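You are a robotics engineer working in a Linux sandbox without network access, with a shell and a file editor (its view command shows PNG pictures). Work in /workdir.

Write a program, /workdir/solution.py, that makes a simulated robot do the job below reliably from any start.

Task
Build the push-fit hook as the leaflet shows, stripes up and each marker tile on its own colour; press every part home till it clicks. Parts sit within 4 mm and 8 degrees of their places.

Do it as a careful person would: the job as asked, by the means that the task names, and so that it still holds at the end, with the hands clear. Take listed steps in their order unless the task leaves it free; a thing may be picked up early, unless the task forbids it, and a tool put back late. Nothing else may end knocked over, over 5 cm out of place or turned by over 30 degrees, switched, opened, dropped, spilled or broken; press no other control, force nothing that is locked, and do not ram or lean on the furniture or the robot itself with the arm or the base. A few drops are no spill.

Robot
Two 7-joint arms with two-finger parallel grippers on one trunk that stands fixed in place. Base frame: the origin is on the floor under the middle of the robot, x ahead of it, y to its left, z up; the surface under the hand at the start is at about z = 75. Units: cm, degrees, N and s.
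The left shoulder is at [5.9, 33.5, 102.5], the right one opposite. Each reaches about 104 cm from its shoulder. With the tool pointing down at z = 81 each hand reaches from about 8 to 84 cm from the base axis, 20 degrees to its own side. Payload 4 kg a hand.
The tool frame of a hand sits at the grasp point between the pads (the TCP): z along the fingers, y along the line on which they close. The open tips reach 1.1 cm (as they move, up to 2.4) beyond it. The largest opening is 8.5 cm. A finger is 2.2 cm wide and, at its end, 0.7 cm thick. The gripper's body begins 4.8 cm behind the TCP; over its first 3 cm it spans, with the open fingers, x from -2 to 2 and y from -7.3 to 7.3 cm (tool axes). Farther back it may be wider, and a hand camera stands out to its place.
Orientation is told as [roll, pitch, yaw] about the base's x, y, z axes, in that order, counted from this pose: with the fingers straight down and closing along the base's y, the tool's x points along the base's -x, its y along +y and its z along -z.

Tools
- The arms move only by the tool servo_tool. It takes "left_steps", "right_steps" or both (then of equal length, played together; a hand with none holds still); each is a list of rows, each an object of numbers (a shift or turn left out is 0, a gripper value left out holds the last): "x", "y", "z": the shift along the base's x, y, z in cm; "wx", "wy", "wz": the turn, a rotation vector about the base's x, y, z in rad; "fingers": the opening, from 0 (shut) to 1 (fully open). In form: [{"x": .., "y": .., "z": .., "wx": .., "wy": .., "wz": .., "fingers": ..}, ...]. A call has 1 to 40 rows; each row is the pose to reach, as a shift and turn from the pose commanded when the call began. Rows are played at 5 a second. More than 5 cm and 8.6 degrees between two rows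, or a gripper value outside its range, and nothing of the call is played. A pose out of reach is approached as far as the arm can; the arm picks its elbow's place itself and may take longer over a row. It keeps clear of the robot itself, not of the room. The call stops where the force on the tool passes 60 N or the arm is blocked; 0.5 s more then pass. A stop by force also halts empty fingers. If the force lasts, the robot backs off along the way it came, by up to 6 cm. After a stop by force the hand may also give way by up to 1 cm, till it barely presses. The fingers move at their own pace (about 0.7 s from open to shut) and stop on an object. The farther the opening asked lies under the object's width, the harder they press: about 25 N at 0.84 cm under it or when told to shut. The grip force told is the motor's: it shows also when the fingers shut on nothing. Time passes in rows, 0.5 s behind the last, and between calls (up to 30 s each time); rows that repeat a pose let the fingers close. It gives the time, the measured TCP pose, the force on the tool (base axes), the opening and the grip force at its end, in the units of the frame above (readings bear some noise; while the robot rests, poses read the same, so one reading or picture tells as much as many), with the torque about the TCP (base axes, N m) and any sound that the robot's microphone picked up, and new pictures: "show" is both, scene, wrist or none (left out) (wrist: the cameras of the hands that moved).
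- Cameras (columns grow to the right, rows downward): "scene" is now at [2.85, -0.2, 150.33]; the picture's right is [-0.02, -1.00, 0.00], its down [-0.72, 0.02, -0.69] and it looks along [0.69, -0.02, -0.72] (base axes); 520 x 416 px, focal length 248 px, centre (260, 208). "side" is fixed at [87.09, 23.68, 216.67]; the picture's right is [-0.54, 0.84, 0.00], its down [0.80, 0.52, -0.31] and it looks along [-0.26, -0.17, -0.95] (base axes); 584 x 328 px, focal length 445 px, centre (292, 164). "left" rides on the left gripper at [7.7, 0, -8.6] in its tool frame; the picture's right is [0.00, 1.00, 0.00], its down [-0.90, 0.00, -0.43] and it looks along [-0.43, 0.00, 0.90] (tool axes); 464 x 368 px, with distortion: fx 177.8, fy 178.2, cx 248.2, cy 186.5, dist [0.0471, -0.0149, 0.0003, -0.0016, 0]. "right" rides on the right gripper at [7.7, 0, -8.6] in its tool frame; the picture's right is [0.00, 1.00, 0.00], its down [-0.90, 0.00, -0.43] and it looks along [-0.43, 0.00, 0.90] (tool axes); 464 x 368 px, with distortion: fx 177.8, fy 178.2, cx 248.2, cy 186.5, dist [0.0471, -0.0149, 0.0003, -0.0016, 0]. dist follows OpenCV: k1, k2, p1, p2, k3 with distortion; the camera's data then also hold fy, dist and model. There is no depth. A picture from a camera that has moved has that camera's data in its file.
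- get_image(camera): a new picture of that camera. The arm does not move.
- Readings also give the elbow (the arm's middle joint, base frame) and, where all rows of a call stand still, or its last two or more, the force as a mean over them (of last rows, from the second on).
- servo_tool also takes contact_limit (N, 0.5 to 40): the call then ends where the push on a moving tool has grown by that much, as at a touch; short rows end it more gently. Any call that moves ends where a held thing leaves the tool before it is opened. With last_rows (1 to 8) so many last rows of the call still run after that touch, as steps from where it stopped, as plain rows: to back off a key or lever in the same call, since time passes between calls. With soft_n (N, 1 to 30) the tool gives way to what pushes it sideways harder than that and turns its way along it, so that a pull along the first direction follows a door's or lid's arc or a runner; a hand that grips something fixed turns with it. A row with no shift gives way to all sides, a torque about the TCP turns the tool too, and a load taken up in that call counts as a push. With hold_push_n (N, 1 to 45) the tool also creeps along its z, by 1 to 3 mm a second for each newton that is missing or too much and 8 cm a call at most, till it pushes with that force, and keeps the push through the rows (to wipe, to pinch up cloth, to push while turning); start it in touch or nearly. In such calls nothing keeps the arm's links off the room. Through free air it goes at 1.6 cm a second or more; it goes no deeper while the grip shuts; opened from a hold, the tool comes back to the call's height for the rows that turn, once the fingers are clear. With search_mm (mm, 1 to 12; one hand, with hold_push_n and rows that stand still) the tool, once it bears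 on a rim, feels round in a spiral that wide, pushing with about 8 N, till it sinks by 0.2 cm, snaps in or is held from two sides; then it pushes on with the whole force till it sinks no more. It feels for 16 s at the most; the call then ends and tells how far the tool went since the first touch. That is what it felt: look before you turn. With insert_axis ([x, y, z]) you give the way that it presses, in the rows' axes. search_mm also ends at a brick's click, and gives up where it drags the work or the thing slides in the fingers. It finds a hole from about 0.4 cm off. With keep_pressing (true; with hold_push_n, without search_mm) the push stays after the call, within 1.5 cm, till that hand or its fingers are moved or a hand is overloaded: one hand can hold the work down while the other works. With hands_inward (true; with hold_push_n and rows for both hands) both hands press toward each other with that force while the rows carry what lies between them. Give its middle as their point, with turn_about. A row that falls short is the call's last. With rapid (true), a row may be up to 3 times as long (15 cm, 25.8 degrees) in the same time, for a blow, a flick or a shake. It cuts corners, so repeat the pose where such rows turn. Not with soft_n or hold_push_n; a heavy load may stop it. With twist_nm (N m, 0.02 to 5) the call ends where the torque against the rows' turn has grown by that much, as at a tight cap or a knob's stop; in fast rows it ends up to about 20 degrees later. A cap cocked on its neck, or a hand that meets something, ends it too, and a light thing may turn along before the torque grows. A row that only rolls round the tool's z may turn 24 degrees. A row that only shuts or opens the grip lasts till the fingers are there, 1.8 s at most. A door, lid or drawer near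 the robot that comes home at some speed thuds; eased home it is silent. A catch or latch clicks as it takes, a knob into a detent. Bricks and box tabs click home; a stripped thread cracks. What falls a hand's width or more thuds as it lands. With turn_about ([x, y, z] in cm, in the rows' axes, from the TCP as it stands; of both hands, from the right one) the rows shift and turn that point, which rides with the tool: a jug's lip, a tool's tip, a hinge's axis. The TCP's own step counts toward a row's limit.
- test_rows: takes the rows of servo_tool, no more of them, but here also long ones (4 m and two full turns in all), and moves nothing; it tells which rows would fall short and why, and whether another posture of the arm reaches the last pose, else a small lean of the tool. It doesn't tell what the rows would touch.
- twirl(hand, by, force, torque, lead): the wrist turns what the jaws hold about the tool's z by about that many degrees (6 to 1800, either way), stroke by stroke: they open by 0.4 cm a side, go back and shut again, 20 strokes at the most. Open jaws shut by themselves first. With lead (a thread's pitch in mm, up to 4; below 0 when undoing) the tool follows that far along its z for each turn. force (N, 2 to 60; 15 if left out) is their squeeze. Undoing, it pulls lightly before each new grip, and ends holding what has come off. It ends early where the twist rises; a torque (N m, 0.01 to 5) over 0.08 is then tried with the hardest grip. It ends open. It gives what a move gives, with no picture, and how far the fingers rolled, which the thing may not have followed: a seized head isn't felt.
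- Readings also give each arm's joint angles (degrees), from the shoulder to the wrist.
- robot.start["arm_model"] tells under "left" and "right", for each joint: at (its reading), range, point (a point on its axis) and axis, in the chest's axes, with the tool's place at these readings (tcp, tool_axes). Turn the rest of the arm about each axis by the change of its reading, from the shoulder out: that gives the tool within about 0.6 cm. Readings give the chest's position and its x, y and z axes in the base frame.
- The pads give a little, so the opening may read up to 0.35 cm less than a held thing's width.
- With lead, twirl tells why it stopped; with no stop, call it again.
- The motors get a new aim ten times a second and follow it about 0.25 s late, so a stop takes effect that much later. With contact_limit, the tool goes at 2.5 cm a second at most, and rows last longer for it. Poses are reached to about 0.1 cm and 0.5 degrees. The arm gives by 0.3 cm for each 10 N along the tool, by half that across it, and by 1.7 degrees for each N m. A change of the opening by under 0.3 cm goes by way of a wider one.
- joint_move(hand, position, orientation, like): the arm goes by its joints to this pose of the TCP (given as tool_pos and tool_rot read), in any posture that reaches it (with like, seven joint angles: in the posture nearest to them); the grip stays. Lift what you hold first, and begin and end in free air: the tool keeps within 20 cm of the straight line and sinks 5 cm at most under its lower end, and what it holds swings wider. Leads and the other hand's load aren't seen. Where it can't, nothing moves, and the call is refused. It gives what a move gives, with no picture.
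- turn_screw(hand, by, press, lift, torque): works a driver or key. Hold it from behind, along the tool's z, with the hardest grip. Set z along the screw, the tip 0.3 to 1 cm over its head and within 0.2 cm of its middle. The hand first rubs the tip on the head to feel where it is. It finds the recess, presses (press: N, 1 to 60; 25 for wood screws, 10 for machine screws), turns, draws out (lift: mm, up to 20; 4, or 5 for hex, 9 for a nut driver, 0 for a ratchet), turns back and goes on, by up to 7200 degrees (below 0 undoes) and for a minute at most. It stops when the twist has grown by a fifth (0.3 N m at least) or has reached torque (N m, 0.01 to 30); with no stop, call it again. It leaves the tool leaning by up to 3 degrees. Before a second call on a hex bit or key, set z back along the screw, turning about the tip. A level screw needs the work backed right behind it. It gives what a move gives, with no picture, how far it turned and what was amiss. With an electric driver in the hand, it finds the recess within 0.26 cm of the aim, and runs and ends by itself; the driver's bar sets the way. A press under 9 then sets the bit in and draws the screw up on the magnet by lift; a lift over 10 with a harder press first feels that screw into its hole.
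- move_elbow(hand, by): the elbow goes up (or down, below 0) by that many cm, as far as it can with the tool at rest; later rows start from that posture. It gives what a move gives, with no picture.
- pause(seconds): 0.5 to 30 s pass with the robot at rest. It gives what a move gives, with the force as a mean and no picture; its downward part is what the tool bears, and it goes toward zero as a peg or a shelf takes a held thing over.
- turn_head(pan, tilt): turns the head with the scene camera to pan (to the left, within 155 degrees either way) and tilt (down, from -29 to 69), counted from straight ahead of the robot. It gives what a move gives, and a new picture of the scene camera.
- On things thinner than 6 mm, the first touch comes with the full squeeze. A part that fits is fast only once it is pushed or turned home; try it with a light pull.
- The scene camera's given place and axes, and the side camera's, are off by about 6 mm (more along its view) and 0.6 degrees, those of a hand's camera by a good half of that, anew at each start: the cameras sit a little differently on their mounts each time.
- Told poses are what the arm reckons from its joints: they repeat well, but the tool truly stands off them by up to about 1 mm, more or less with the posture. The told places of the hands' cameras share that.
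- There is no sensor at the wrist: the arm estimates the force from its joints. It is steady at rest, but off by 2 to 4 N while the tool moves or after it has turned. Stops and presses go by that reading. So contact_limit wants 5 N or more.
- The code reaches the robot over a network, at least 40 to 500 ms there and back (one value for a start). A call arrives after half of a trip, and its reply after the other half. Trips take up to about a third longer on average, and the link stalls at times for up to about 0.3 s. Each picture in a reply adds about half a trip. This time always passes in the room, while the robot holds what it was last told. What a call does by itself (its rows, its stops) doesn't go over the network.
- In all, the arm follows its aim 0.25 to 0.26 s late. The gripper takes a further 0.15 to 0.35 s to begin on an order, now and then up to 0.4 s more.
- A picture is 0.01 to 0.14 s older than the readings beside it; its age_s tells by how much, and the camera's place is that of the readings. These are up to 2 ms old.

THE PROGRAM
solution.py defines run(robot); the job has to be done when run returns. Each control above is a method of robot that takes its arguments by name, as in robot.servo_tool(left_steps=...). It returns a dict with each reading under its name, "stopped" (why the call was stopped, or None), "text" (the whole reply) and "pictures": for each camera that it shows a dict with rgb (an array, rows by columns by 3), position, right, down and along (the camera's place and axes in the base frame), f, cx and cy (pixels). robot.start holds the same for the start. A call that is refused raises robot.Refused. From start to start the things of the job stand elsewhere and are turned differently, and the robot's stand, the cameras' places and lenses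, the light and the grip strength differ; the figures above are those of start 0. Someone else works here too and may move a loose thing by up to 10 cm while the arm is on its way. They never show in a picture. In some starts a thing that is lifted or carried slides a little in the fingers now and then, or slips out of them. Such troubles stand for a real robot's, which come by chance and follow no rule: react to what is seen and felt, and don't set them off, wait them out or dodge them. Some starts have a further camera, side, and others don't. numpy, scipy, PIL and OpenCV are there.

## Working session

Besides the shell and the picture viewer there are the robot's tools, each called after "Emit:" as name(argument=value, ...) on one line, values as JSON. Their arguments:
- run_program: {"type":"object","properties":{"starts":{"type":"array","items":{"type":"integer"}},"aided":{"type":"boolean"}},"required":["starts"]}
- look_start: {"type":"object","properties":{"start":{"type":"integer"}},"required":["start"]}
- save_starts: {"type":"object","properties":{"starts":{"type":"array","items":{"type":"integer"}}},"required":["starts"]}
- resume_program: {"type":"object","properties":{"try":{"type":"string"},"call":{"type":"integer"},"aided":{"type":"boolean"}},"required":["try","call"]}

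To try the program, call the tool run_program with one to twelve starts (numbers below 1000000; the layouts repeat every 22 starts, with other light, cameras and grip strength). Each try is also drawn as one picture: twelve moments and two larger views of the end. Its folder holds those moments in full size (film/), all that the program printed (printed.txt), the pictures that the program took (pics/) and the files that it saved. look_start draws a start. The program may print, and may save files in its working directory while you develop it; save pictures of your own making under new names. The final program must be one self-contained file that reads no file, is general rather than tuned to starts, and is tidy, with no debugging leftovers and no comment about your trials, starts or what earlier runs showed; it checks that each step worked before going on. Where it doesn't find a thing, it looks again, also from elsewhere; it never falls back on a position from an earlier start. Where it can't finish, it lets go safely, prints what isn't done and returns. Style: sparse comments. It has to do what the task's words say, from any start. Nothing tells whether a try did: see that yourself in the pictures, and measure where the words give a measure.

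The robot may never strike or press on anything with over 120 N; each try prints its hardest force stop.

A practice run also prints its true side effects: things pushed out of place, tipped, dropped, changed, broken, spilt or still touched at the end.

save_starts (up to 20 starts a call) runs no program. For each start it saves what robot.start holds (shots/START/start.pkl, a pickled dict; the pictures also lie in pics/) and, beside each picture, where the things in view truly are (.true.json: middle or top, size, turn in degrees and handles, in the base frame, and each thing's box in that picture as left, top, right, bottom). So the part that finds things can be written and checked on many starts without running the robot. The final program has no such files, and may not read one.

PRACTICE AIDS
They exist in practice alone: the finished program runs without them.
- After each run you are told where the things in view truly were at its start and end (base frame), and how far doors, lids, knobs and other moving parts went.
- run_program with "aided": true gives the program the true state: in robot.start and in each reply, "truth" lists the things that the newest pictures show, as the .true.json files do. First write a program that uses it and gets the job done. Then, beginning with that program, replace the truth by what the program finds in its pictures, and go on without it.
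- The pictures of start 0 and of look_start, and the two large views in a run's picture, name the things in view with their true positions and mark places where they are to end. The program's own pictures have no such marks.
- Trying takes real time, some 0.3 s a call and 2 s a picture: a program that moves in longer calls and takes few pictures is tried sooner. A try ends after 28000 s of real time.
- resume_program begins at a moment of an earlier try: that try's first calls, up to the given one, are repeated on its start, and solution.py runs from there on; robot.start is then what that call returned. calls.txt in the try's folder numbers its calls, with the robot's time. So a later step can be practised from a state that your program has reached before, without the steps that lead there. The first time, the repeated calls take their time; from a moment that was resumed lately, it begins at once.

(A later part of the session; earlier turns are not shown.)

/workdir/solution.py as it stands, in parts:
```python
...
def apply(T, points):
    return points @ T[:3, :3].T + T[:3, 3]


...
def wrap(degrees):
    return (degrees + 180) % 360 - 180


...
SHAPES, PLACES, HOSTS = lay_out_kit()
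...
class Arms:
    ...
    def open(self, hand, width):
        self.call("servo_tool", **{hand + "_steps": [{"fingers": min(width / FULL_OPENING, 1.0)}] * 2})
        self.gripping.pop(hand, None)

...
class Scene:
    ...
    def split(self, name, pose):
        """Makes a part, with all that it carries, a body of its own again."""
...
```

Emit:
run_program(starts=[200,201,202,203,204,205,206,207,208,209,210], aided=false)

```text
start 200: the program ran to its end; ended at 1130 s after 596 calls; force stops 0; side effects: none; picture: runs/022_start200/film.png
truly, at the start (base frame, cm): tool handle middle [55.8, -19.8, 76.4], turned 69.0 degrees; orange striped tube middle [65.0, 41.0, 76.8], turned -87.0 degrees; red tee middle [68.0, -30.4, 77.5], turned -90.0 degrees; purple striped tube middle [66.3, 34.7, 76.8], turned -87.0 degrees; green elbow middle [68.1, -42.5, 77.5], turned -90.0 degrees; teal striped tube middle [67.7, 28.3, 76.8], turned -87.0 degrees; blue tee middle [58.5, -30.4, 77.5], turned -90.0 degrees; black elbow middle [58.6, -42.5, 76.8], turned -90.0 degrees; yellow striped tube middle [55.6, 27.7, 76.8], turned -87.0 degrees; orange tip middle [54.8, 34.1, 76.8], turned -87.0 degrees; grey end cap middle [53.4, 40.4, 76.8], turned -87.0 degrees; red marker tile middle [49.2, -16.0, 76.2], turned -53.0 degrees; green marker tile middle [54.0, -53.2, 76.2], turned 102.0 degrees; blue marker tile middle [42.9, -10.9, 76.2], turned 57.0 degrees; fittings tray middle [61.0, -37.0, 75.9], turned -90.0 degrees; tube tray middle [60.8, 34.4, 75.6], turned -87.0 degrees
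truly, at the end (base frame, cm): tool handle middle [62.6, 11.0, 76.4], turned 86.0 degrees; orange striped tube middle [62.0, 2.3, 76.4], turned -4.0 degrees; red tee middle [61.5, -4.8, 77.1], turned -4.0 degrees; purple striped tube middle [61.1, -10.8, 76.4], turned -4.0 degrees; green elbow middle [59.6, -16.7, 77.1], turned -4.0 degrees; teal striped tube middle [55.3, -18.2, 76.4], turned -94.0 degrees; blue tee middle [50.2, -17.9, 77.1], turned -94.0 degrees; black elbow middle [45.8, -16.5, 76.4], turned -94.0 degrees; yellow striped tube middle [44.2, -12.8, 76.4], turned 176.0 degrees; orange tip middle [44.5, -9.3, 76.4], turned 175.0 degrees; grey end cap middle [62.9, 16.0, 76.4], turned 176.0 degrees; red marker tile middle [61.5, -4.7, 79.2], turned -4.0 degrees; green marker tile middle [60.6, -18.6, 79.2], turned -3.0 degrees; blue marker tile middle [50.3, -17.9, 79.2], turned -94.0 degrees; fittings tray middle [61.0, -37.0, 75.9], turned -90.0 degrees; tube tray middle [60.8, 34.4, 75.6], turned -87.0 degrees
truly, parts that move: table scale tare button slides from 0 (shut) to 2 (open) mm: -0 at the start, -0 to -0 on the way, -0 at the end
red tee: the red tee is not where it was

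start 201: the program ran to its end; ended at 1069 s after 574 calls; force stops 0; side effects: none; picture: runs/022_start201/film.png
truly, at the start (base frame, cm): tool handle middle [48.4, 4.9, 76.4], turned 35.0 degrees; orange striped tube middle [63.2, 31.0, 76.8], turned -109.0 degrees; red tee middle [63.0, -35.4, 77.5], turned -90.0 degrees; purple striped tube middle [62.1, 24.6, 76.8], turned -109.0 degrees; green elbow middle [63.1, -47.5, 77.5], turned -90.0 degrees; teal striped tube middle [61.0, 18.3, 76.8], turned -109.0 degrees; blue tee middle [53.5, -35.4, 77.5], turned -90.0 degrees; black elbow middle [53.6, -47.5, 76.8], turned -90.0 degrees; yellow striped tube middle [49.6, 22.1, 76.8], turned -109.0 degrees; orange tip middle [51.2, 28.3, 76.8], turned -109.0 degrees; grey end cap middle [52.2, 34.8, 76.8], turned -109.0 degrees; red marker tile middle [48.7, -26.5, 76.2], turned 71.0 degrees; green marker tile middle [41.0, -15.3, 76.2], turned -25.0 degrees; blue marker tile middle [43.3, -54.5, 76.0], turned -20.0 degrees; tube tray middle [56.8, 26.4, 75.6], turned -109.0 degrees; table scale tare button middle [59.4, 52.0, 76.9], slid to -0.0 (shut 0.0, open 0.2)
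truly, at the end (base frame, cm): tool handle middle [40.7, 8.1, 76.4], turned 122.0 degrees; orange striped tube middle [45.3, 0.7, 76.4], turned 32.0 degrees; red tee middle [49.0, -5.3, 77.1], turned 32.0 degrees; purple striped tube middle [52.2, -10.5, 76.4], turned 32.0 degrees; green elbow middle [54.4, -16.1, 77.1], turned 32.0 degrees; teal striped tube middle [51.8, -19.9, 76.4], turned -58.0 degrees; blue tee middle [47.4, -22.6, 77.1], turned -58.0 degrees; black elbow middle [43.0, -24.0, 76.4], turned -58.0 degrees; yellow striped tube middle [39.6, -22.0, 76.4], turned -148.0 degrees; orange tip middle [37.8, -19.0, 76.4], turned -149.0 degrees; grey end cap middle [38.1, 12.3, 76.4], turned -148.0 degrees; red marker tile middle [49.0, -5.2, 79.2], turned 31.0 degrees; green marker tile middle [56.3, -17.1, 79.2], turned 31.0 degrees; blue marker tile middle [47.5, -22.5, 79.2], turned -59.0 degrees; fittings tray middle [56.0, -42.0, 75.9], turned -90.0 degrees; table scale tare button middle [59.4, 52.0, 76.9], slid to -0.0 (shut 0.0, open 0.2)
truly, parts that move: table scale tare button slides from 0 (shut) to 2 (open) mm: -0 at the start, -0 to -0 on the way, -0 at the end

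start 202: the program ran to its end; ended at 1324 s after 630 calls; force stops 0; side effects: none; picture: runs/022_start202/film.png
truly, at the start (base frame, cm): tool handle middle [68.3, -6.9, 76.4], turned -80.0 degrees; orange striped tube middle [77.4, 51.6, 76.8], turned -101.0 degrees; red tee middle [78.0, -20.4, 77.5], turned -90.0 degrees; purple striped tube middle [77.1, 45.2, 76.8], turned -101.0 degrees; green elbow middle [78.1, -32.5, 77.5], turned -90.0 degrees; teal striped tube middle [76.9, 38.7, 76.8], turned -101.0 degrees; blue tee middle [68.5, -20.4, 77.5], turned -90.0 degrees; black elbow middle [68.6, -32.5, 76.8], turned -90.0 degrees; yellow striped tube middle [65.1, 40.9, 76.8], turned -101.0 degrees; orange tip middle [65.8, 47.3, 76.8], turned -101.0 degrees; grey end cap middle [65.9, 53.8, 76.8], turned -101.0 degrees; red marker tile middle [62.8, 12.2, 76.2], turned -57.0 degrees; green marker tile middle [49.9, -5.0, 76.2], turned -32.0 degrees; blue marker tile middle [58.2, -41.2, 76.2], turned 103.0 degrees; fittings tray middle [71.0, -27.0, 75.9], turned -90.0 degrees; tube tray middle [71.7, 46.2, 75.6], turned -101.0 degrees
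truly, at the end (base frame, cm): tool handle middle [64.3, 19.9, 76.4], turned 97.0 degrees; orange striped tube middle [65.4, 11.2, 76.4], turned 7.0 degrees; red tee middle [66.2, 4.2, 77.1], turned 7.0 degrees; purple striped tube middle [66.9, -1.8, 76.4], turned 7.0 degrees; green elbow middle [66.6, -7.9, 77.1], turned 7.0 degrees; teal striped tube middle [62.5, -10.2, 76.4], turned -83.0 degrees; blue tee middle [57.5, -10.8, 77.1], turned -83.0 degrees; black elbow middle [52.9, -10.2, 76.4], turned -83.0 degrees; yellow striped tube middle [50.7, -6.9, 76.4], turned -173.0 degrees; orange tip middle [50.3, -3.4, 76.4], turned -174.0 degrees; grey end cap middle [63.7, 24.8, 76.4], turned -173.0 degrees; red marker tile middle [66.2, 4.3, 79.2], turned 7.0 degrees; green marker tile middle [67.9, -9.6, 79.2], turned 7.0 degrees; blue marker tile middle [57.6, -10.8, 79.2], turned -83.0 degrees; tube tray middle [71.7, 46.2, 75.6], turned -101.0 degrees; fittings tray middle [71.0, -27.0, 75.9], turned -90.0 degrees
truly, parts that move: table scale tare button slides from 0 (shut) to 2 (open) mm: -0 at the start, -0 to -0 on the way, -0 at the end
teal tube: the teal tube is not where it was

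start 203: the program ran to its end; ended at 1398 s after 710 calls; force stops 0; side effects: none; picture: runs/022_start203/film.png
truly, at the start (base frame, cm): tool handle middle [44.5, 2.9, 76.4], turned -78.0 degrees; orange striped tube middle [67.3, 41.5, 76.8], turned -93.0 degrees; red tee middle [68.0, -30.4, 77.5], turned -90.0 degrees; purple striped tube middle [67.9, 35.1, 76.8], turned -93.0 degrees; green elbow middle [68.1, -42.5, 77.5], turned -90.0 degrees; teal striped tube middle [68.6, 28.6, 76.8], turned -93.0 degrees; blue tee middle [58.5, -30.4, 77.5], turned -90.0 degrees; black elbow middle [58.6, -42.5, 76.8], turned -90.0 degrees; yellow striped tube middle [56.6, 29.2, 76.8], turned -93.0 degrees; orange tip middle [56.4, 35.7, 76.8], turned -93.0 degrees; grey end cap middle [55.6, 42.1, 76.8], turned -93.0 degrees; red marker tile middle [57.6, -24.2, 76.0], turned 166.0 degrees; green marker tile middle [56.2, -53.7, 76.2], turned -67.0 degrees; blue marker tile middle [44.0, -43.9, 76.2], turned -41.0 degrees; fittings tray middle [61.0, -37.0, 75.9], turned -90.0 degrees; tube tray middle [62.4, 35.4, 75.6], turned -93.0 degrees
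truly, at the end (base frame, cm): tool handle middle [63.5, 12.0, 76.4], turned 84.0 degrees; orange striped tube middle [62.5, 3.3, 76.4], turned -6.0 degrees; red tee middle [61.7, -3.8, 77.1], turned -6.0 degrees; purple striped tube middle [61.1, -9.8, 76.4], turned -6.0 degrees; green elbow middle [59.4, -15.6, 77.1], turned -6.0 degrees; teal striped tube middle [54.9, -16.9, 76.4], turned -96.0 degrees; blue tee middle [49.9, -16.4, 77.1], turned -96.0 degrees; black elbow middle [45.5, -14.8, 76.4], turned -96.0 degrees; yellow striped tube middle [44.1, -11.1, 76.4], turned 174.0 degrees; orange tip middle [44.5, -7.6, 76.4], turned 173.0 degrees; grey end cap middle [64.0, 16.9, 76.4], turned 174.0 degrees; red marker tile middle [61.8, -3.7, 79.2], turned -6.0 degrees; green marker tile middle [60.2, -17.5, 79.2], turned -6.0 degrees; blue marker tile middle [50.0, -16.4, 79.2], turned -96.0 degrees; fittings tray middle [61.0, -37.0, 75.9], turned -90.0 degrees; tube tray middle [62.4, 35.4, 75.6], turned -93.0 degrees
truly, parts that move: table scale tare button slides from 0 (shut) to 2 (open) mm: -0 at the start, -0 to -0 on the way, -0 at the end
orange tube: the handle is not where it was
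orange tube: the left fingers are 0.0 cm apart instead of 2.8
orange tube: the left fingers are 0.0 cm apart instead of 2.8

start 204: the program ran to its end; ended at 1071 s after 599 calls; force stops 0; side effects: none; picture: runs/022_start204/film.png
truly, at the start (base frame, cm): tool handle middle [43.2, 2.3, 76.4], turned 20.0 degrees; orange striped tube middle [66.9, 38.9, 76.8], turned -108.0 degrees; red tee middle [68.0, -30.4, 77.5], turned -90.0 degrees; purple striped tube middle [65.9, 32.4, 76.8], turned -108.0 degrees; green elbow middle [68.1, -42.5, 77.5], turned -90.0 degrees; teal striped tube middle [65.0, 26.0, 76.8], turned -108.0 degrees; blue tee middle [58.5, -30.4, 77.5], turned -90.0 degrees; black elbow middle [58.6, -42.5, 76.8], turned -90.0 degrees; yellow striped tube middle [53.5, 29.7, 76.8], turned -108.0 degrees; orange tip middle [54.9, 35.9, 76.8], turned -108.0 degrees; grey end cap middle [55.8, 42.4, 76.8], turned -108.0 degrees; red marker tile middle [48.6, -13.8, 76.2], turned -77.0 degrees; green marker tile middle [42.5, -28.3, 76.2], turned -178.0 degrees; blue marker tile middle [46.2, -20.3, 76.2], turned 131.0 degrees; fittings tray middle [61.0, -37.0, 75.9], turned -90.0 degrees; tube tray middle [60.6, 34.1, 75.6], turned -108.0 degrees
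truly, at the end (base frame, cm): tool handle middle [58.3, 9.8, 76.4], turned 91.0 degrees; orange striped tube middle [58.4, 1.1, 76.4], turned 1.0 degrees; red tee middle [58.5, -6.0, 77.1], turned 1.0 degrees; purple striped tube middle [58.6, -12.1, 76.4], turned 1.0 degrees; green elbow middle [57.6, -18.0, 77.1], turned 1.0 degrees; teal striped tube middle [53.3, -19.9, 76.4], turned -89.0 degrees; blue tee middle [48.3, -20.0, 77.1], turned -89.0 degrees; black elbow middle [43.7, -18.9, 76.4], turned -89.0 degrees; yellow striped tube middle [41.9, -15.4, 76.4], turned -179.0 degrees; orange tip middle [41.9, -11.8, 76.4], turned 180.0 degrees; grey end cap middle [58.2, 14.8, 76.4], turned -179.0 degrees; red marker tile middle [58.5, -5.9, 79.2], turned 1.0 degrees; green marker tile middle [58.7, -19.8, 79.2], turned 0.0 degrees; blue marker tile middle [48.4, -20.0, 79.2], turned -89.0 degrees; fittings tray middle [61.0, -37.0, 75.9], turned -90.0 degrees; tube tray middle [60.6, 34.1, 75.6], turned -108.0 degrees
truly, parts that move: table scale tare button slides from 0 (shut) to 2 (open) mm: -0 at the start, -0 to -0 on the way, -0 at the end
green tile: the green tile is not where it was

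start 205: the program ran to its end; ended at 1165 s after 559 calls; force stops 0; side effects: none; picture: runs/022_start205/film.png
truly, at the start (base frame, cm): tool handle middle [53.3, 18.4, 76.4], turned 119.0 degrees; orange striped tube middle [68.7, 44.8, 76.8], turned -97.0 degrees; red tee middle [68.0, -25.4, 77.5], turned -90.0 degrees; purple striped tube middle [69.0, 38.3, 76.8], turned -97.0 degrees; green elbow middle [68.1, -37.5, 77.5], turned -90.0 degrees; teal striped tube middle [69.3, 31.8, 76.8], turned -97.0 degrees; blue tee middle [58.5, -25.4, 77.5], turned -90.0 degrees; black elbow middle [58.6, -37.5, 76.8], turned -90.0 degrees; yellow striped tube middle [57.3, 33.2, 76.8], turned -97.0 degrees; orange tip middle [57.5, 39.6, 76.8], turned -97.0 degrees; grey end cap middle [57.1, 46.1, 76.8], turned -97.0 degrees; red marker tile middle [42.8, -7.2, 76.2], turned -35.0 degrees; green marker tile middle [43.6, -31.2, 76.2], turned -137.0 degrees; blue marker tile middle [51.5, -12.2, 76.2], turned 32.0 degrees; fittings tray middle [61.0, -32.0, 75.9], turned -90.0 degrees; tube tray middle [63.5, 38.9, 75.6], turned -97.0 degrees
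truly, at the end (base frame, cm): tool handle middle [59.9, 15.9, 76.4], turned 90.0 degrees; orange striped tube middle [59.9, 7.2, 76.4], turned 0.0 degrees; red tee middle [60.0, 0.1, 77.1], turned 0.0 degrees; purple striped tube middle [60.0, -6.0, 76.4], turned 0.0 degrees; green elbow middle [58.9, -12.0, 77.1], turned 0.0 degrees; teal striped tube middle [54.6, -13.8, 76.4], turned -90.0 degrees; blue tee middle [49.5, -13.8, 77.1], turned -90.0 degrees; black elbow middle [45.0, -12.7, 76.4], turned -90.0 degrees; yellow striped tube middle [43.2, -9.2, 76.4], turned -180.0 degrees; orange tip middle [43.2, -5.6, 76.4], turned 180.0 degrees; grey end cap middle [59.9, 20.8, 76.4], turned -180.0 degrees; red marker tile middle [60.0, 0.2, 79.2], turned 0.0 degrees; green marker tile middle [60.0, -13.8, 79.2], turned 0.0 degrees; blue marker tile middle [49.6, -13.8, 79.2], turned -90.0 degrees; tube tray middle [63.5, 38.9, 75.6], turned -97.0 degrees; fittings tray middle [61.0, -32.0, 75.9], turned -90.0 degrees
truly, parts that move: table scale tare button slides from 0 (shut) to 2 (open) mm: -0 at the start, -0 to -0 on the way, -0 at the end

start 206: the program ran to its end; ended at 983 s after 540 calls; force stops 0; side effects: none; picture: runs/022_start206/film.png
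truly, at the start (base frame, cm): tool handle middle [62.9, 13.0, 76.4], turned -40.0 degrees; orange striped tube middle [73.3, 44.2, 76.8], turned -96.0 degrees; red tee middle [73.0, -25.4, 77.5], turned -90.0 degrees; purple striped tube middle [73.7, 37.7, 76.8], turned -96.0 degrees; green elbow middle [73.1, -37.5, 77.5], turned -90.0 degrees; teal striped tube middle [74.0, 31.3, 76.8], turned -96.0 degrees; blue tee middle [63.5, -25.4, 77.5], turned -90.0 degrees; black elbow middle [63.6, -37.5, 76.8], turned -90.0 degrees; yellow striped tube middle [62.1, 32.4, 76.8], turned -96.0 degrees; orange tip middle [62.2, 38.9, 76.8], turned -96.0 degrees; grey end cap middle [61.7, 45.3, 76.8], turned -96.0 degrees; red marker tile middle [49.9, -27.4, 76.2], turned 152.0 degrees; green marker tile middle [56.3, -14.2, 76.2], turned 30.0 degrees; blue marker tile middle [49.7, -43.1, 76.2], turned -100.0 degrees; fittings tray middle [66.0, -32.0, 75.9], turned -90.0 degrees; tube tray middle [68.2, 38.3, 75.6], turned -96.0 degrees
truly, at the end (base frame, cm): tool handle middle [61.9, 15.1, 76.4], turned 93.0 degrees; orange striped tube middle [62.3, 6.4, 76.4], turned 3.0 degrees; red tee middle [62.7, -0.7, 77.1], turned 3.0 degrees; purple striped tube middle [63.0, -6.7, 76.4], turned 3.0 degrees; green elbow middle [62.2, -12.8, 77.1], turned 3.0 degrees; teal striped tube middle [58.0, -14.8, 76.4], turned -87.0 degrees; blue tee middle [52.9, -15.0, 77.1], turned -87.0 degrees; black elbow middle [48.4, -14.2, 76.4], turned -87.0 degrees; yellow striped tube middle [46.4, -10.7, 76.4], turned -177.0 degrees; orange tip middle [46.3, -7.2, 76.4], turned -179.0 degrees; grey end cap middle [61.6, 20.1, 76.4], turned -177.0 degrees; red marker tile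 middle [62.7, -0.6, 79.2], turned 2.0 degrees; green marker tile middle [63.4, -14.5, 79.2], turned 2.0 degrees; blue marker tile middle [53.0, -15.0, 79.2], turned -87.0 degrees; tube tray middle [68.2, 38.3, 75.6], turned -96.0 degrees; fittings tray middle [66.0, -32.0, 75.9], turned -90.0 degrees
truly, parts that move: table scale tare button slides from 0 (shut) to 2 (open) mm: -0 at the start, -0 to -0 on the way, -0 at the end

start 207: the program ran to its end; ended at 1029 s after 554 calls; force stops 0; side effects: none; picture: runs/022_start207/film.png
truly, at the start (base frame, cm): tool handle middle [58.9, -0.3, 76.4], turned 124.0 degrees; orange striped tube middle [71.3, 40.7, 76.8], turned -96.0 degrees; red tee middle [73.0, -30.4, 77.5], turned -90.0 degrees; purple striped tube middle [71.7, 34.2, 76.8], turned -96.0 degrees; green elbow middle [73.1, -42.5, 77.5], turned -90.0 degrees; teal striped tube middle [72.0, 27.7, 76.8], turned -96.0 degrees; blue tee middle [63.5, -30.4, 77.5], turned -90.0 degrees; black elbow middle [63.6, -42.5, 76.8], turned -90.0 degrees; yellow striped tube middle [60.0, 29.0, 76.8], turned -96.0 degrees; orange tip middle [60.2, 35.4, 76.8], turned -96.0 degrees; grey end cap middle [59.7, 41.9, 76.8], turned -96.0 degrees; red marker tile middle [54.7, -43.5, 76.6], turned -76.0 degrees; green marker tile middle [55.7, -16.0, 76.2], turned -145.0 degrees; blue marker tile middle [49.9, -29.7, 76.2], turned -31.0 degrees; fittings tray middle [66.0, -37.0, 75.9], turned -90.0 degrees; tube tray middle [66.1, 34.8, 75.6], turned -96.0 degrees
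truly, at the end (base frame, cm): tool handle middle [61.8, 11.3, 76.4], turned 92.0 degrees; orange striped tube middle [62.1, 2.5, 76.4], turned 2.0 degrees; red tee middle [62.2, -4.5, 77.1], turned 2.0 degrees; purple striped tube middle [62.4, -10.6, 76.4], turned 2.0 degrees; green elbow middle [61.5, -16.6, 77.1], turned 2.0 degrees; teal striped tube middle [57.2, -18.5, 76.4], turned -88.0 degrees; blue tee middle [52.2, -18.6, 77.1], turned -88.0 degrees; black elbow middle [47.6, -17.7, 76.4], turned -88.0 degrees; yellow striped tube middle [45.7, -14.2, 76.4], turned -178.0 degrees; orange tip middle [45.7, -10.6, 76.4], turned -180.0 degrees; grey end cap middle [61.7, 16.2, 76.4], turned -178.0 degrees; red marker tile middle [62.2, -4.4, 79.2], turned 2.0 degrees; green marker tile middle [62.6, -18.4, 79.2], turned 2.0 degrees; blue marker tile middle [52.3, -18.6, 79.2], turned -88.0 degrees; fittings tray middle [66.0, -37.0, 75.9], turned -90.0 degrees; tube tray middle [66.1, 34.8, 75.6], turned -96.0 degrees
truly, parts that move: table scale tare button slides from 0 (shut) to 2 (open) mm: -0 at the start, -0 to -0 on the way, -0 at the end

start 208: the program ran to its end; ended at 1303 s after 630 calls; force stops 0; side effects: none; picture: runs/022_start208/film.png
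truly, at the start (base frame, cm): tool handle middle [58.3, 6.1, 76.4], turned 66.0 degrees; orange striped tube middle [72.8, 47.7, 76.8], turned -119.0 degrees; red tee middle [73.0, -20.4, 77.5], turned -90.0 degrees; purple striped tube middle [70.6, 41.6, 76.8], turned -119.0 degrees; green elbow middle [73.1, -32.5, 77.5], turned -90.0 degrees; teal striped tube middle [68.5, 35.5, 76.8], turned -119.0 degrees; blue tee middle [63.5, -20.4, 77.5], turned -90.0 degrees; black elbow middle [63.6, -32.5, 76.8], turned -90.0 degrees; yellow striped tube middle [57.9, 41.3, 76.8], turned -119.0 degrees; orange tip middle [60.5, 47.2, 76.8], turned -119.0 degrees; grey end cap middle [62.6, 53.3, 76.8], turned -119.0 degrees; red marker tile middle [61.1, -10.8, 76.2], turned -74.0 degrees; green marker tile middle [45.8, -35.9, 76.2], turned -158.0 degrees; blue marker tile middle [49.2, -30.6, 76.2], turned -62.0 degrees; tube tray middle [65.8, 44.3, 75.6], turned -119.0 degrees; fittings tray middle [66.0, -27.0, 75.9], turned -90.0 degrees
truly, at the end (base frame, cm): tool handle middle [59.9, 21.3, 76.4], turned 100.0 degrees; orange striped tube middle [61.4, 12.6, 76.4], turned 10.0 degrees; red tee middle [62.5, 5.6, 77.1], turned 10.0 degrees; purple striped tube middle [63.5, -0.4, 76.4], turned 10.0 degrees; green elbow middle [63.5, -6.4, 77.1], turned 10.0 degrees; teal striped tube middle [59.5, -8.9, 76.4], turned -80.0 degrees; blue tee middle [54.5, -9.7, 77.1], turned -80.0 degrees; black elbow middle [49.9, -9.4, 76.4], turned -80.0 degrees; yellow striped tube middle [47.5, -6.2, 76.4], turned -170.0 degrees; orange tip middle [47.0, -2.8, 76.4], turned -171.0 degrees; grey end cap middle [59.1, 26.1, 76.4], turned -170.0 degrees; red marker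 tile middle [62.5, 5.7, 79.2], turned 10.0 degrees; green marker tile middle [64.8, -8.0, 79.2], turned 10.0 degrees; blue marker tile middle [54.6, -9.7, 79.2], turned -80.0 degrees; tube tray middle [65.8, 44.3, 75.6], turned -119.0 degrees; fittings tray middle [66.0, -27.0, 75.9], turned -90.0 degrees
truly, parts that move: table scale tare button slides from 0 (shut) to 2 (open) mm: -0 at the start, -0 to -0 on the way, -0 at the end
orange tube: the handle is not where it was

start 209: the program ran to its end; ended at 1055 s after 581 calls; force stops 0; side effects: none; picture: runs/022_start209/film.png
truly, at the start (base frame, cm): tool handle middle [49.9, 7.7, 76.4], turned 52.0 degrees; orange striped tube middle [70.0, 40.9, 76.8], turned -87.0 degrees; red tee middle [73.0, -30.4, 77.5], turned -90.0 degrees; purple striped tube middle [71.4, 34.6, 76.8], turned -87.0 degrees; green elbow middle [73.1, -42.5, 77.5], turned -90.0 degrees; teal striped tube middle [72.7, 28.3, 76.8], turned -87.0 degrees; blue tee middle [63.5, -30.4, 77.5], turned -90.0 degrees; black elbow middle [63.6, -42.5, 76.8], turned -90.0 degrees; yellow striped tube middle [60.7, 27.6, 76.8], turned -87.0 degrees; orange tip middle [59.8, 33.9, 76.8], turned -87.0 degrees; grey end cap middle [58.4, 40.3, 76.8], turned -87.0 degrees; red marker tile middle [47.8, -6.9, 76.2], turned 136.0 degrees; green marker tile middle [46.9, -14.9, 76.2], turned 12.0 degrees; blue marker tile middle [51.8, -25.7, 76.0], turned 174.0 degrees; tube tray middle [65.8, 34.3, 75.6], turned -87.0 degrees
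truly, at the end (base frame, cm): tool handle middle [62.8, 11.0, 76.4], turned 91.0 degrees; orange striped tube middle [62.9, 2.2, 76.4], turned 1.0 degrees; red tee middle [63.0, -4.9, 77.1], turned 1.0 degrees; purple striped tube middle [63.1, -10.9, 76.4], turned 1.0 degrees; green elbow middle [62.2, -16.9, 77.1], turned 1.0 degrees; teal striped tube middle [57.9, -18.8, 76.4], turned -89.0 degrees; blue tee middle [52.8, -18.9, 77.1], turned -89.0 degrees; black elbow middle [48.3, -17.8, 76.4], turned -89.0 degrees; yellow striped tube middle [46.4, -14.4, 76.4], turned -179.0 degrees; orange tip middle [46.4, -10.8, 76.4], turned -179.0 degrees; grey end cap middle [62.7, 15.9, 76.4], turned -179.0 degrees; red marker tile middle [63.0, -4.8, 79.2], turned 1.0 degrees; green marker tile middle [63.3, -18.7, 79.2], turned 1.0 degrees; blue marker tile middle [52.9, -18.9, 79.2], turned -89.0 degrees; fittings tray middle [66.0, -37.0, 75.9], turned -90.0 degrees; tube tray middle [65.8, 34.3, 75.6], turned -87.0 degrees
truly, parts that move: table scale tare button slides from 0 (shut) to 2 (open) mm: -0 at the start, -0 to -0 on the way, -0 at the end; test lamp switch turns from -7 (shut) to 7 (open) degrees: 7 at the start, 7 to 7 on the way, 7 at the end

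start 210: the program ran to its end; ended at 1136 s after 570 calls; force stops 0; side effects: none; picture: runs/022_start210/film.png
truly, at the start (base frame, cm): tool handle middle [63.5, 8.8, 76.4], turned -135.0 degrees; orange striped tube middle [76.6, 50.2, 76.8], turned -92.0 degrees; red tee middle [78.0, -20.4, 77.5], turned -90.0 degrees; purple striped tube middle [77.3, 43.8, 76.8], turned -92.0 degrees; green elbow middle [78.1, -32.5, 77.5], turned -90.0 degrees; teal striped tube middle [78.1, 37.3, 76.8], turned -92.0 degrees; blue tee middle [68.5, -20.4, 77.5], turned -90.0 degrees; black elbow middle [68.6, -32.5, 76.8], turned -90.0 degrees; yellow striped tube middle [66.0, 37.8, 76.8], turned -92.0 degrees; orange tip middle [65.8, 44.2, 76.8], turned -92.0 degrees; grey end cap middle [64.9, 50.7, 76.8], turned -92.0 degrees; red marker tile middle [55.4, -13.5, 76.2], turned 129.0 degrees; green marker tile middle [54.0, -22.2, 76.2], turned -169.0 degrees; blue marker tile middle [68.7, -9.7, 76.2], turned 150.0 degrees
truly, at the end (base frame, cm): tool handle middle [68.5, 20.2, 76.4], turned 91.0 degrees; orange striped tube middle [68.6, 11.4, 76.4], turned 1.0 degrees; red tee middle [68.7, 4.3, 77.1], turned 1.0 degrees; purple striped tube middle [68.8, -1.7, 76.4], turned 1.0 degrees; green elbow middle [67.7, -7.7, 77.1], turned 1.0 degrees; teal striped tube middle [63.5, -9.6, 76.4], turned -89.0 degrees; blue tee middle [58.4, -9.6, 77.1], turned -89.0 degrees; black elbow middle [53.9, -8.6, 76.4], turned -89.0 degrees; yellow striped tube middle [52.0, -5.1, 76.4], turned -179.0 degrees; orange tip middle [52.0, -1.5, 76.4], turned 180.0 degrees; grey end cap middle [68.5, 25.1, 76.4], turned -179.0 degrees;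 red marker tile middle [68.7, 4.4, 79.2], turned 1.0 degrees; green marker tile middle [68.8, -9.5, 79.2], turned 0.0 degrees; blue marker tile middle [58.5, -9.6, 79.2], turned -90.0 degrees; tube tray middle [71.8, 44.0, 75.6], turned -92.0 degrees; fittings tray middle [71.0, -27.0, 75.9], turned -90.0 degrees
truly, parts that move: table scale tare button slides from 0 (shut) to 2 (open) mm: -0 at the start, -0 to -0 on the way, -0 at the end
```

```bash
cd /workdir; ls runs/022_start200 | head; ls runs/022_start200/film; for s in 200 201 202 203 204 205 206 207 208 209 210; do echo "== $s: $(cat runs/022_start$s/printed.txt | tr '\n' '|')"; done; cmp solution.py dev/final_022.py && echo same; head -5 runs/022_start200/calls.txt
```

```text
calls.txt
film
film.png
pics
printed.txt
solution.py
00_0s.png
01_72s.png
02_108s.png
03_155s.png
04_201s.png
05_291s.png
06_361s.png
07_506s.png
08_626s.png
09_860s.png
10_1005s.png
11_1130s.png
== 200: red tee: the red tee is not where it was|
== 201: 
== 202: teal tube: the teal tube is not where it was|
== 203: orange tube: the handle is not where it was|orange tube: the left fingers are 0.0 cm apart instead of 2.8|orange tube: the left fingers are 0.0 cm apart instead of 2.8|
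== 204: green tile: the green tile is not where it was|
== 205: 
== 206: 
== 207: 
== 208: orange tube: the handle is not where it was|
== 209: 
== 210: 
same
1 14.8 s joint_move
2 15.9 s servo_tool
3 18.2 s joint_move
4 19.3 s servo_tool
5 20.6 s servo_tool
```

View /workdir/runs/022_start201/film.png

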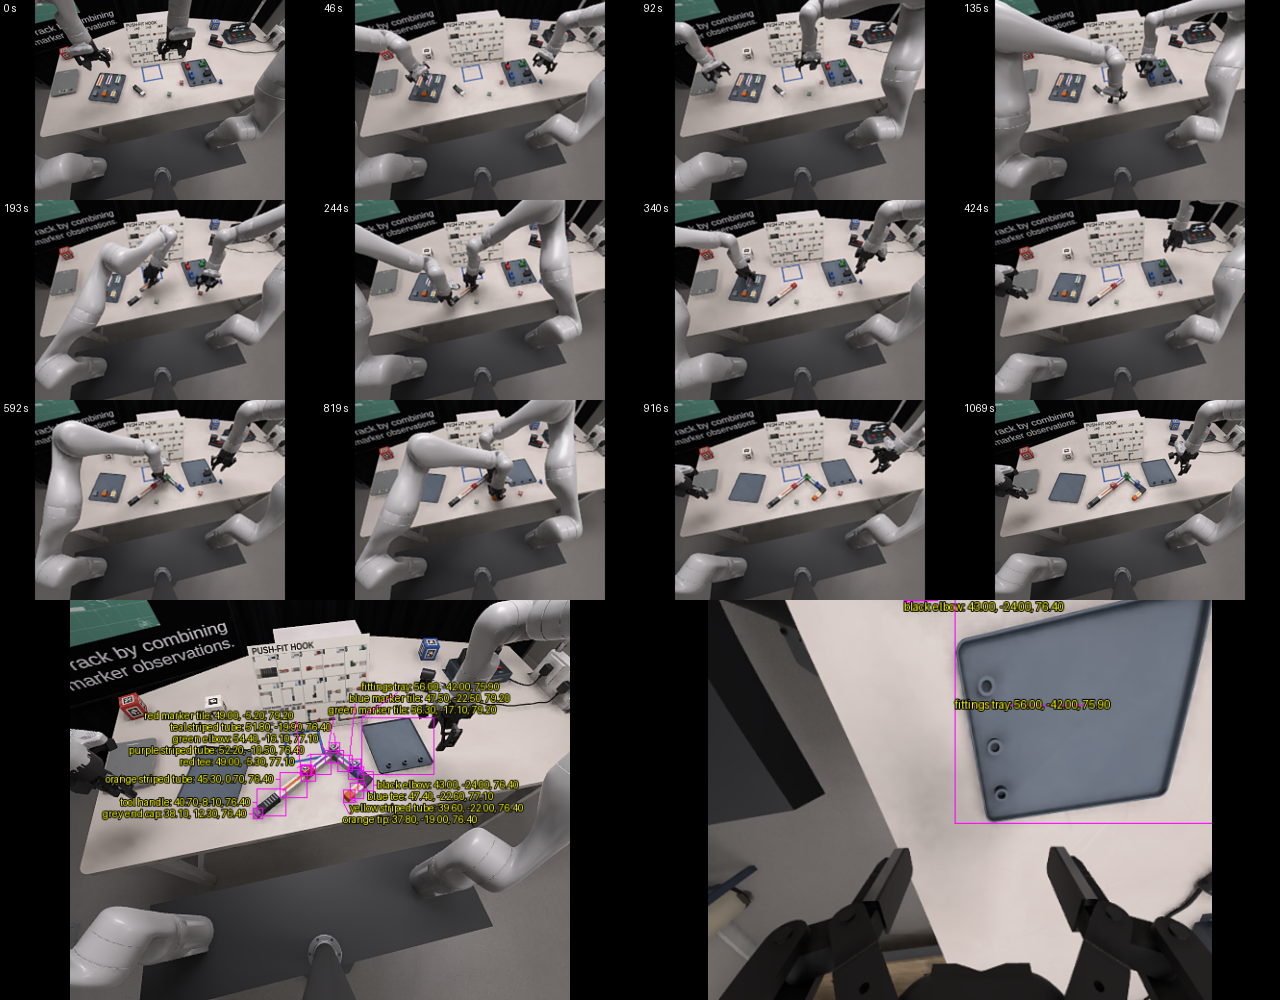

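```bash
cd /workdir && cat > dev/check022.py <<'EOF'
import numpy as np
# handle, orange, red, purple, green, teal, blue, black, yellow, tip, cap, red tile, green tile, blue tile : x y z yaw
E = {
200:"62.6 11.0 76.4 86;62.0 2.3 76.4 -4;61.5 -4.8 77.1 -4;61.1 -10.8 76.4 -4;59.6 -16.7 77.1 -4;55.3 -18.2 76.4 -94;50.2 -17.9 77.1 -94;45.8 -16.5 76.4 -94;44.2 -12.8 76.4 176;44.5 -9.3 76.4 175;62.9 16.0 76.4 176;61.5 -4.7 79.2 -4;60.6 -18.6 79.2 -3;50.3 -17.9 79.2 -94",
201:"40.7 8.1 76.4 122;45.3 0.7 76.4 32;49.0 -5.3 77.1 32;52.2 -10.5 76.4 32;54.4 -16.1 77.1 32;51.8 -19.9 76.4 -58;47.4 -22.6 77.1 -58;43.0 -24.0 76.4 -58;39.6 -22.0 76.4 -148;37.8 -19.0 76.4 -149;38.1 12.3 76.4 -148;49.0 -5.2 79.2 31;56.3 -17.1 79.2 31;47.5 -22.5 79.2 -59",
202:"64.3 19.9 76.4 97;65.4 11.2 76.4 7;66.2 4.2 77.1 7;66.9 -1.8 76.4 7;66.6 -7.9 77.1 7;62.5 -10.2 76.4 -83;57.5 -10.8 77.1 -83;52.9 -10.2 76.4 -83;50.7 -6.9 76.4 -173;50.3 -3.4 76.4 -174;63.7 24.8 76.4 -173;66.2 4.3 79.2 7;67.9 -9.6 79.2 7;57.6 -10.8 79.2 -83",
203:"63.5 12.0 76.4 84;62.5 3.3 76.4 -6;61.7 -3.8 77.1 -6;61.1 -9.8 76.4 -6;59.4 -15.6 77.1 -6;54.9 -16.9 76.4 -96;49.9 -16.4 77.1 -96;45.5 -14.8 76.4 -96;44.1 -11.1 76.4 174;44.5 -7.6 76.4 173;64.0 16.9 76.4 174;61.8 -3.7 79.2 -6;60.2 -17.5 79.2 -6;50.0 -16.4 79.2 -96",
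204:"58.3 9.8 76.4 91;58.4 1.1 76.4 1;58.5 -6.0 77.1 1;58.6 -12.1 76.4 1;57.6 -18.0 77.1 1;53.3 -19.9 76.4 -89;48.3 -20.0 77.1 -89;43.7 -18.9 76.4 -89;41.9 -15.4 76.4 -179;41.9 -11.8 76.4 180;58.2 14.8 76.4 -179;58.5 -5.9 79.2 1;58.7 -19.8 79.2 0;48.4 -20.0 79.2 -89",
205:"59.9 15.9 76.4 90;59.9 7.2 76.4 0;60.0 0.1 77.1 0;60.0 -6.0 76.4 0;58.9 -12.0 77.1 0;54.6 -13.8 76.4 -90;49.5 -13.8 77.1 -90;45.0 -12.7 76.4 -90;43.2 -9.2 76.4 -180;43.2 -5.6 76.4 180;59.9 20.8 76.4 -180;60.0 0.2 79.2 0;60.0 -13.8 79.2 0;49.6 -13.8 79.2 -90",
206:"61.9 15.1 76.4 93;62.3 6.4 76.4 3;62.7 -0.7 77.1 3;63.0 -6.7 76.4 3;62.2 -12.8 77.1 3;58.0 -14.8 76.4 -87;52.9 -15.0 77.1 -87;48.4 -14.2 76.4 -87;46.4 -10.7 76.4 -177;46.3 -7.2 76.4 -179;61.6 20.1 76.4 -177;62.7 -0.6 79.2 2;63.4 -14.5 79.2 2;53.0 -15.0 79.2 -87",
207:"61.8 11.3 76.4 92;62.1 2.5 76.4 2;62.2 -4.5 77.1 2;62.4 -10.6 76.4 2;61.5 -16.6 77.1 2;57.2 -18.5 76.4 -88;52.2 -18.6 77.1 -88;47.6 -17.7 76.4 -88;45.7 -14.2 76.4 -178;45.7 -10.6 76.4 -180;61.7 16.2 76.4 -178;62.2 -4.4 79.2 2;62.6 -18.4 79.2 2;52.3 -18.6 79.2 -88",
208:"59.9 21.3 76.4 100;61.4 12.6 76.4 10;62.5 5.6 77.1 10;63.5 -0.4 76.4 10;63.5 -6.4 77.1 10;59.5 -8.9 76.4 -80;54.5 -9.7 77.1 -80;49.9 -9.4 76.4 -80;47.5 -6.2 76.4 -170;47.0 -2.8 76.4 -171;59.1 26.1 76.4 -170;62.5 5.7 79.2 10;64.8 -8.0 79.2 10;54.6 -9.7 79.2 -80",
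209:"62.8 11.0 76.4 91;62.9 2.2 76.4 1;63.0 -4.9 77.1 1;63.1 -10.9 76.4 1;62.2 -16.9 77.1 1;57.9 -18.8 76.4 -89;52.8 -18.9 77.1 -89;48.3 -17.8 76.4 -89;46.4 -14.4 76.4 -179;46.4 -10.8 76.4 -179;62.7 15.9 76.4 -179;63.0 -4.8 79.2 1;63.3 -18.7 79.2 1;52.9 -18.9 79.2 -89",
210:"68.5 20.2 76.4 91;68.6 11.4 76.4 1;68.7 4.3 77.1 1;68.8 -1.7 76.4 1;67.7 -7.7 77.1 1;63.5 -9.6 76.4 -89;58.4 -9.6 77.1 -89;53.9 -8.6 76.4 -89;52.0 -5.1 76.4 -179;52.0 -1.5 76.4 180;68.5 25.1 76.4 -179;68.7 4.4 79.2 1;68.8 -9.5 79.2 0;58.5 -9.6 79.2 -90"}
import sys; sys.path.insert(0,'/workdir')
import solution as S
names = list(S.CHAIN)+[S.CAP,"red tile","green tile","blue tile"]
model = np.array([S.apply(S.PLACES[n], S.SHAPES[n].middle)[:2] for n in names])
rel = np.array([0,-90,-90,-90,-90,-180,-180,-180,90,90,90,-90,-90,-180])
for k,s in E.items():
    a = np.array([r.split() for r in s.split(';')],float)
    p,q = model-model.mean(0), a[:,:2]-a[:,:2].mean(0)
    th = np.arctan2((p[:,0]*q[:,1]-p[:,1]*q[:,0]).sum(), (p*q).sum())
    R = np.array([[np.cos(th),-np.sin(th)],[np.sin(th),np.cos(th)]])
    err = np.linalg.norm(p@R.T-q,axis=1)
    pairs=[(i,i+1) for i in range(9)]+[(0,10)]
    gap=[np.linalg.norm(a[i,:2]-a[j,:2])-np.linalg.norm(model[i]-model[j]) for i,j in pairs]
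    print(k,"worst place %.1f mm"%(10*err.max()),"worst joint %.1f mm"%(10*max(gap)),"worst turn %d"%abs(S.wrap(a[:,3]-a[0,3]-rel)).max(),"tile z",a[11:,2])
EOF
OMP_NUM_THREADS=1 python dev/check022.py
python - <<'EOF'
from PIL import Image
import glob
ims=[]
for s in range(200,211):
    fs=sorted(glob.glob(f'/workdir/runs/022_start{s}/pics/*.png'), key=lambda f:int(f.split('/')[-1].split('_')[0]))
    print(s, len(fs), fs[-1].split('/')[-1] if fs else None)
    ims.append(Image.open(fs[-1]).convert('RGB'))
W,H=464,368
M=Image.new('RGB',(W*4,H*3))
for i,im in enumerate(ims): M.paste(im,((i%4)*W,(i//4)*H))
M.save('/workdir/dev/ends022.png')
EOF
```

```text
200 worst place 1.2 mm worst joint 1.1 mm worst turn 1 tile z [79.2 79.2 79.2]
201 worst place 0.8 mm worst joint 1.1 mm worst turn 1 tile z [79.2 79.2 79.2]
202 worst place 1.0 mm worst joint 0.9 mm worst turn 1 tile z [79.2 79.2 79.2]
203 worst place 0.9 mm worst joint 0.9 mm worst turn 1 tile z [79.2 79.2 79.2]
204 worst place 1.2 mm worst joint 1.0 mm worst turn 1 tile z [79.2 79.2 79.2]
205 worst place 0.9 mm worst joint 1.0 mm worst turn 0 tile z [79.2 79.2 79.2]
206 worst place 1.2 mm worst joint 1.1 mm worst turn 2 tile z [79.2 79.2 79.2]
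207 worst place 1.0 mm worst joint 1.0 mm worst turn 2 tile z [79.2 79.2 79.2]
208 worst place 1.0 mm worst joint 1.0 mm worst turn 1 tile z [79.2 79.2 79.2]
209 worst place 0.9 mm worst joint 1.0 mm worst turn 0 tile z [79.2 79.2 79.2]
210 worst place 0.9 mm worst joint 1.0 mm worst turn 1 tile z [79.2 79.2 79.2]
200 138 642_left.png
201 128 622_right.png
202 143 681_left.png
203 191 761_left.png
204 144 645_left.png
205 123 609_left.png
206 118 583_left.png
207 124 600_left.png
208 145 681_left.png
209 131 628_left.png
210 125 617_left.png
```

View /workdir/dev/ends022.png

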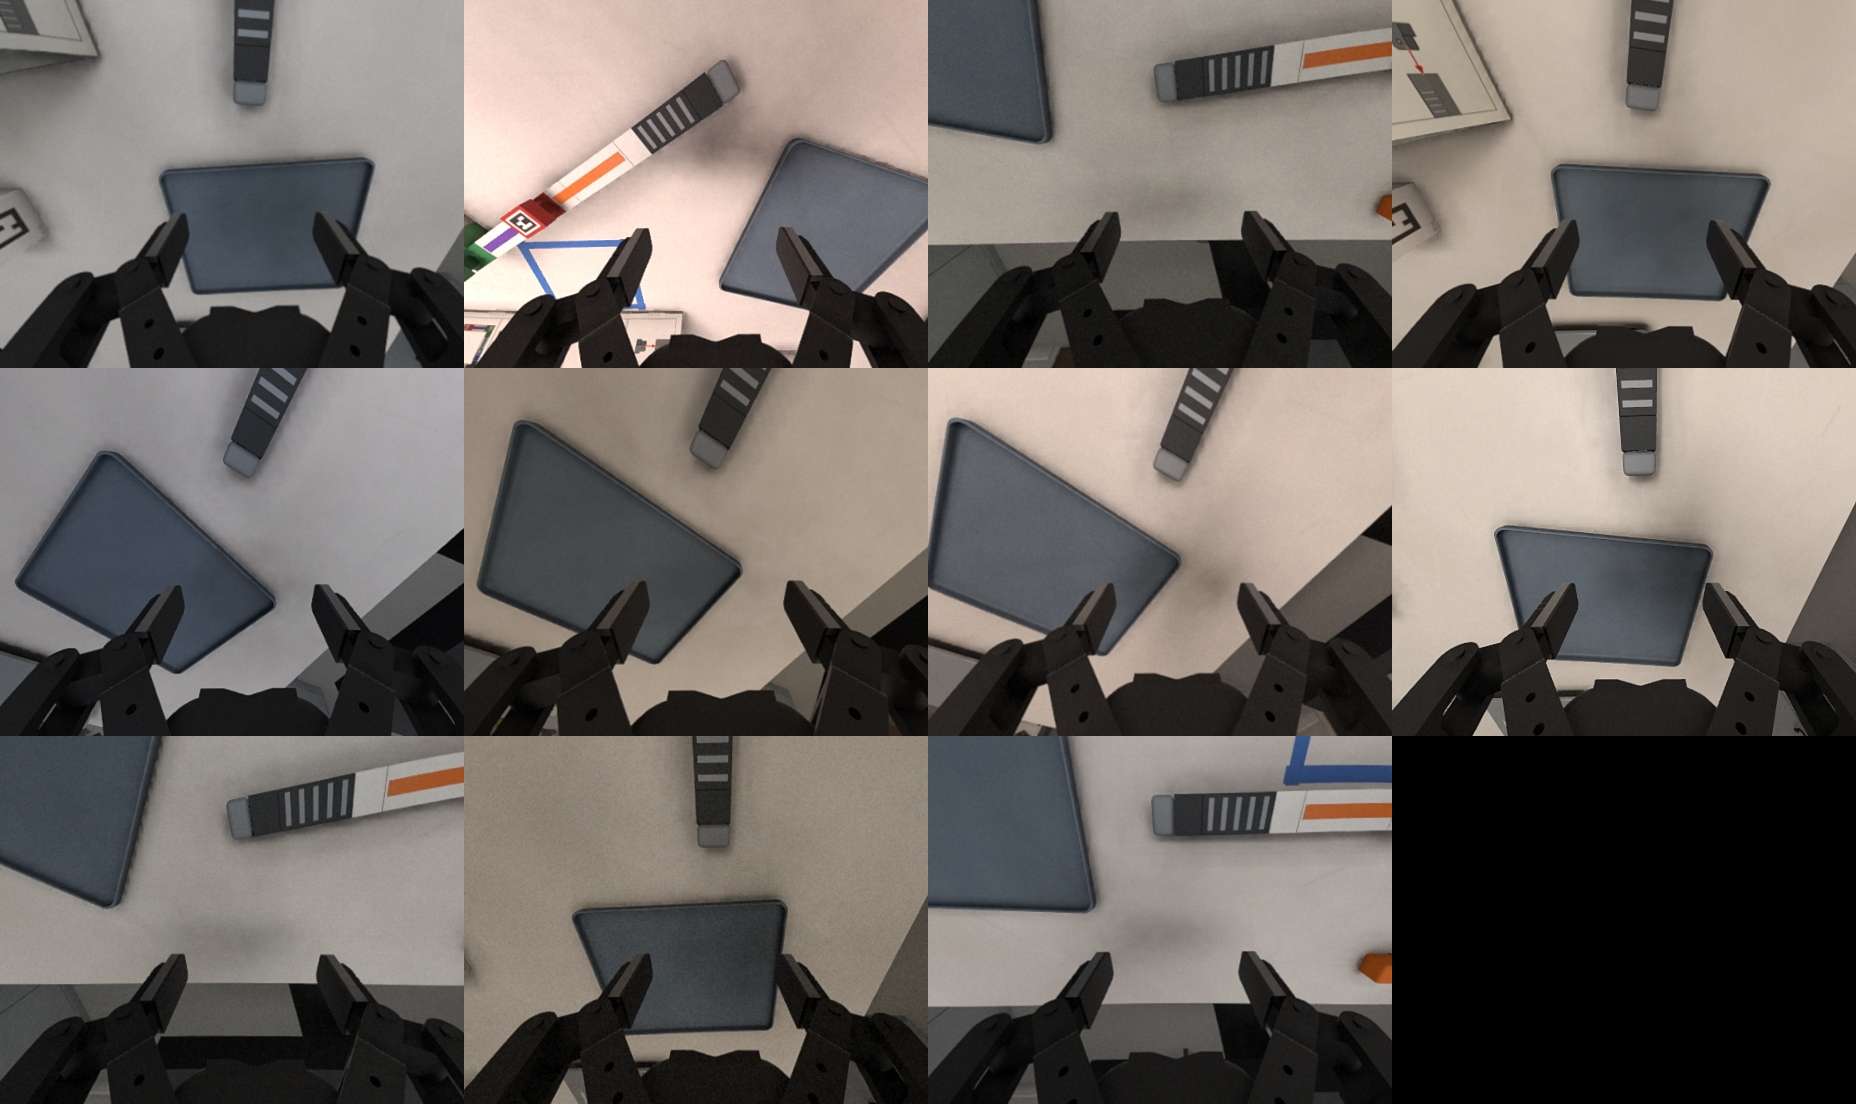

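```bash
cd /workdir; python - <<'EOF'
from PIL import Image
import glob
ims=[]
for s in range(200,211):
    f=sorted(glob.glob(f'/workdir/runs/022_start{s}/film/11_*.png'))[0]
    im=Image.open(f).convert('RGB'); w,h=im.size
    ims.append(im.crop((int(w*.3),int(h*.25),int(w*.75),int(h*.65))).resize((468,333),Image.LANCZOS))
M=Image.new('RGB',(468*4,333*3))
for i,im in enumerate(ims): M.paste(im,((i%4)*468,(i//4)*333))
M.save('/workdir/dev/ends022b.png')
fs=sorted(glob.glob('/workdir/runs/022_start203/pics/*.png'), key=lambda f:int(f.split('/')[-1].split('_')[0]))
print([f.split('/')[-1][:-4] for f in fs[14:90]])
from PIL import ImageDraw
sel=fs[14:86]
M=Image.new('RGB',(232*9,184*8))
for i,f in enumerate(sel):
    im=Image.open(f).convert('RGB').resize((232,184)); ImageDraw.Draw(im).text((3,3),f.split('/')[-1][:-4],fill=(255,0,0))
    M.paste(im,((i%9)*232,(i//9)*184))
M.save('/workdir/dev/s203.png')
EOF
```

```text
['022_left', '024_right', '027_left', '028_right', '033_right', '036_right', '038_right', '041_right', '043_right', '045_right', '048_left', '050_left', '052_left', '057_right', '060_right', '062_right', '068_right', '074_right', '084_right', '086_right', '088_right', '094_left', '105_left', '106_right', '108_left', '109_right', '112_left', '113_right', '115_left', '116_right', '120_left', '122_left', '124_left', '129_left', '131_left', '133_left', '138_left', '140_left', '142_left', '145_left', '161_left', '162_right', '164_left', '165_right', '167_left', '168_right', '171_left', '172_right', '174_left', '175_right', '177_left', '178_right', '180_left', '181_right', '183_left', '184_right', '188_left', '190_left', '192_left', '195_right', '197_right', '199_right', '206_left', '222_left', '223_right', '226_left', '227_right', '229_left', '230_right', '232_left',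 '233_right', '235_left', '236_right', '238_left', '239_right', '241_left']
```

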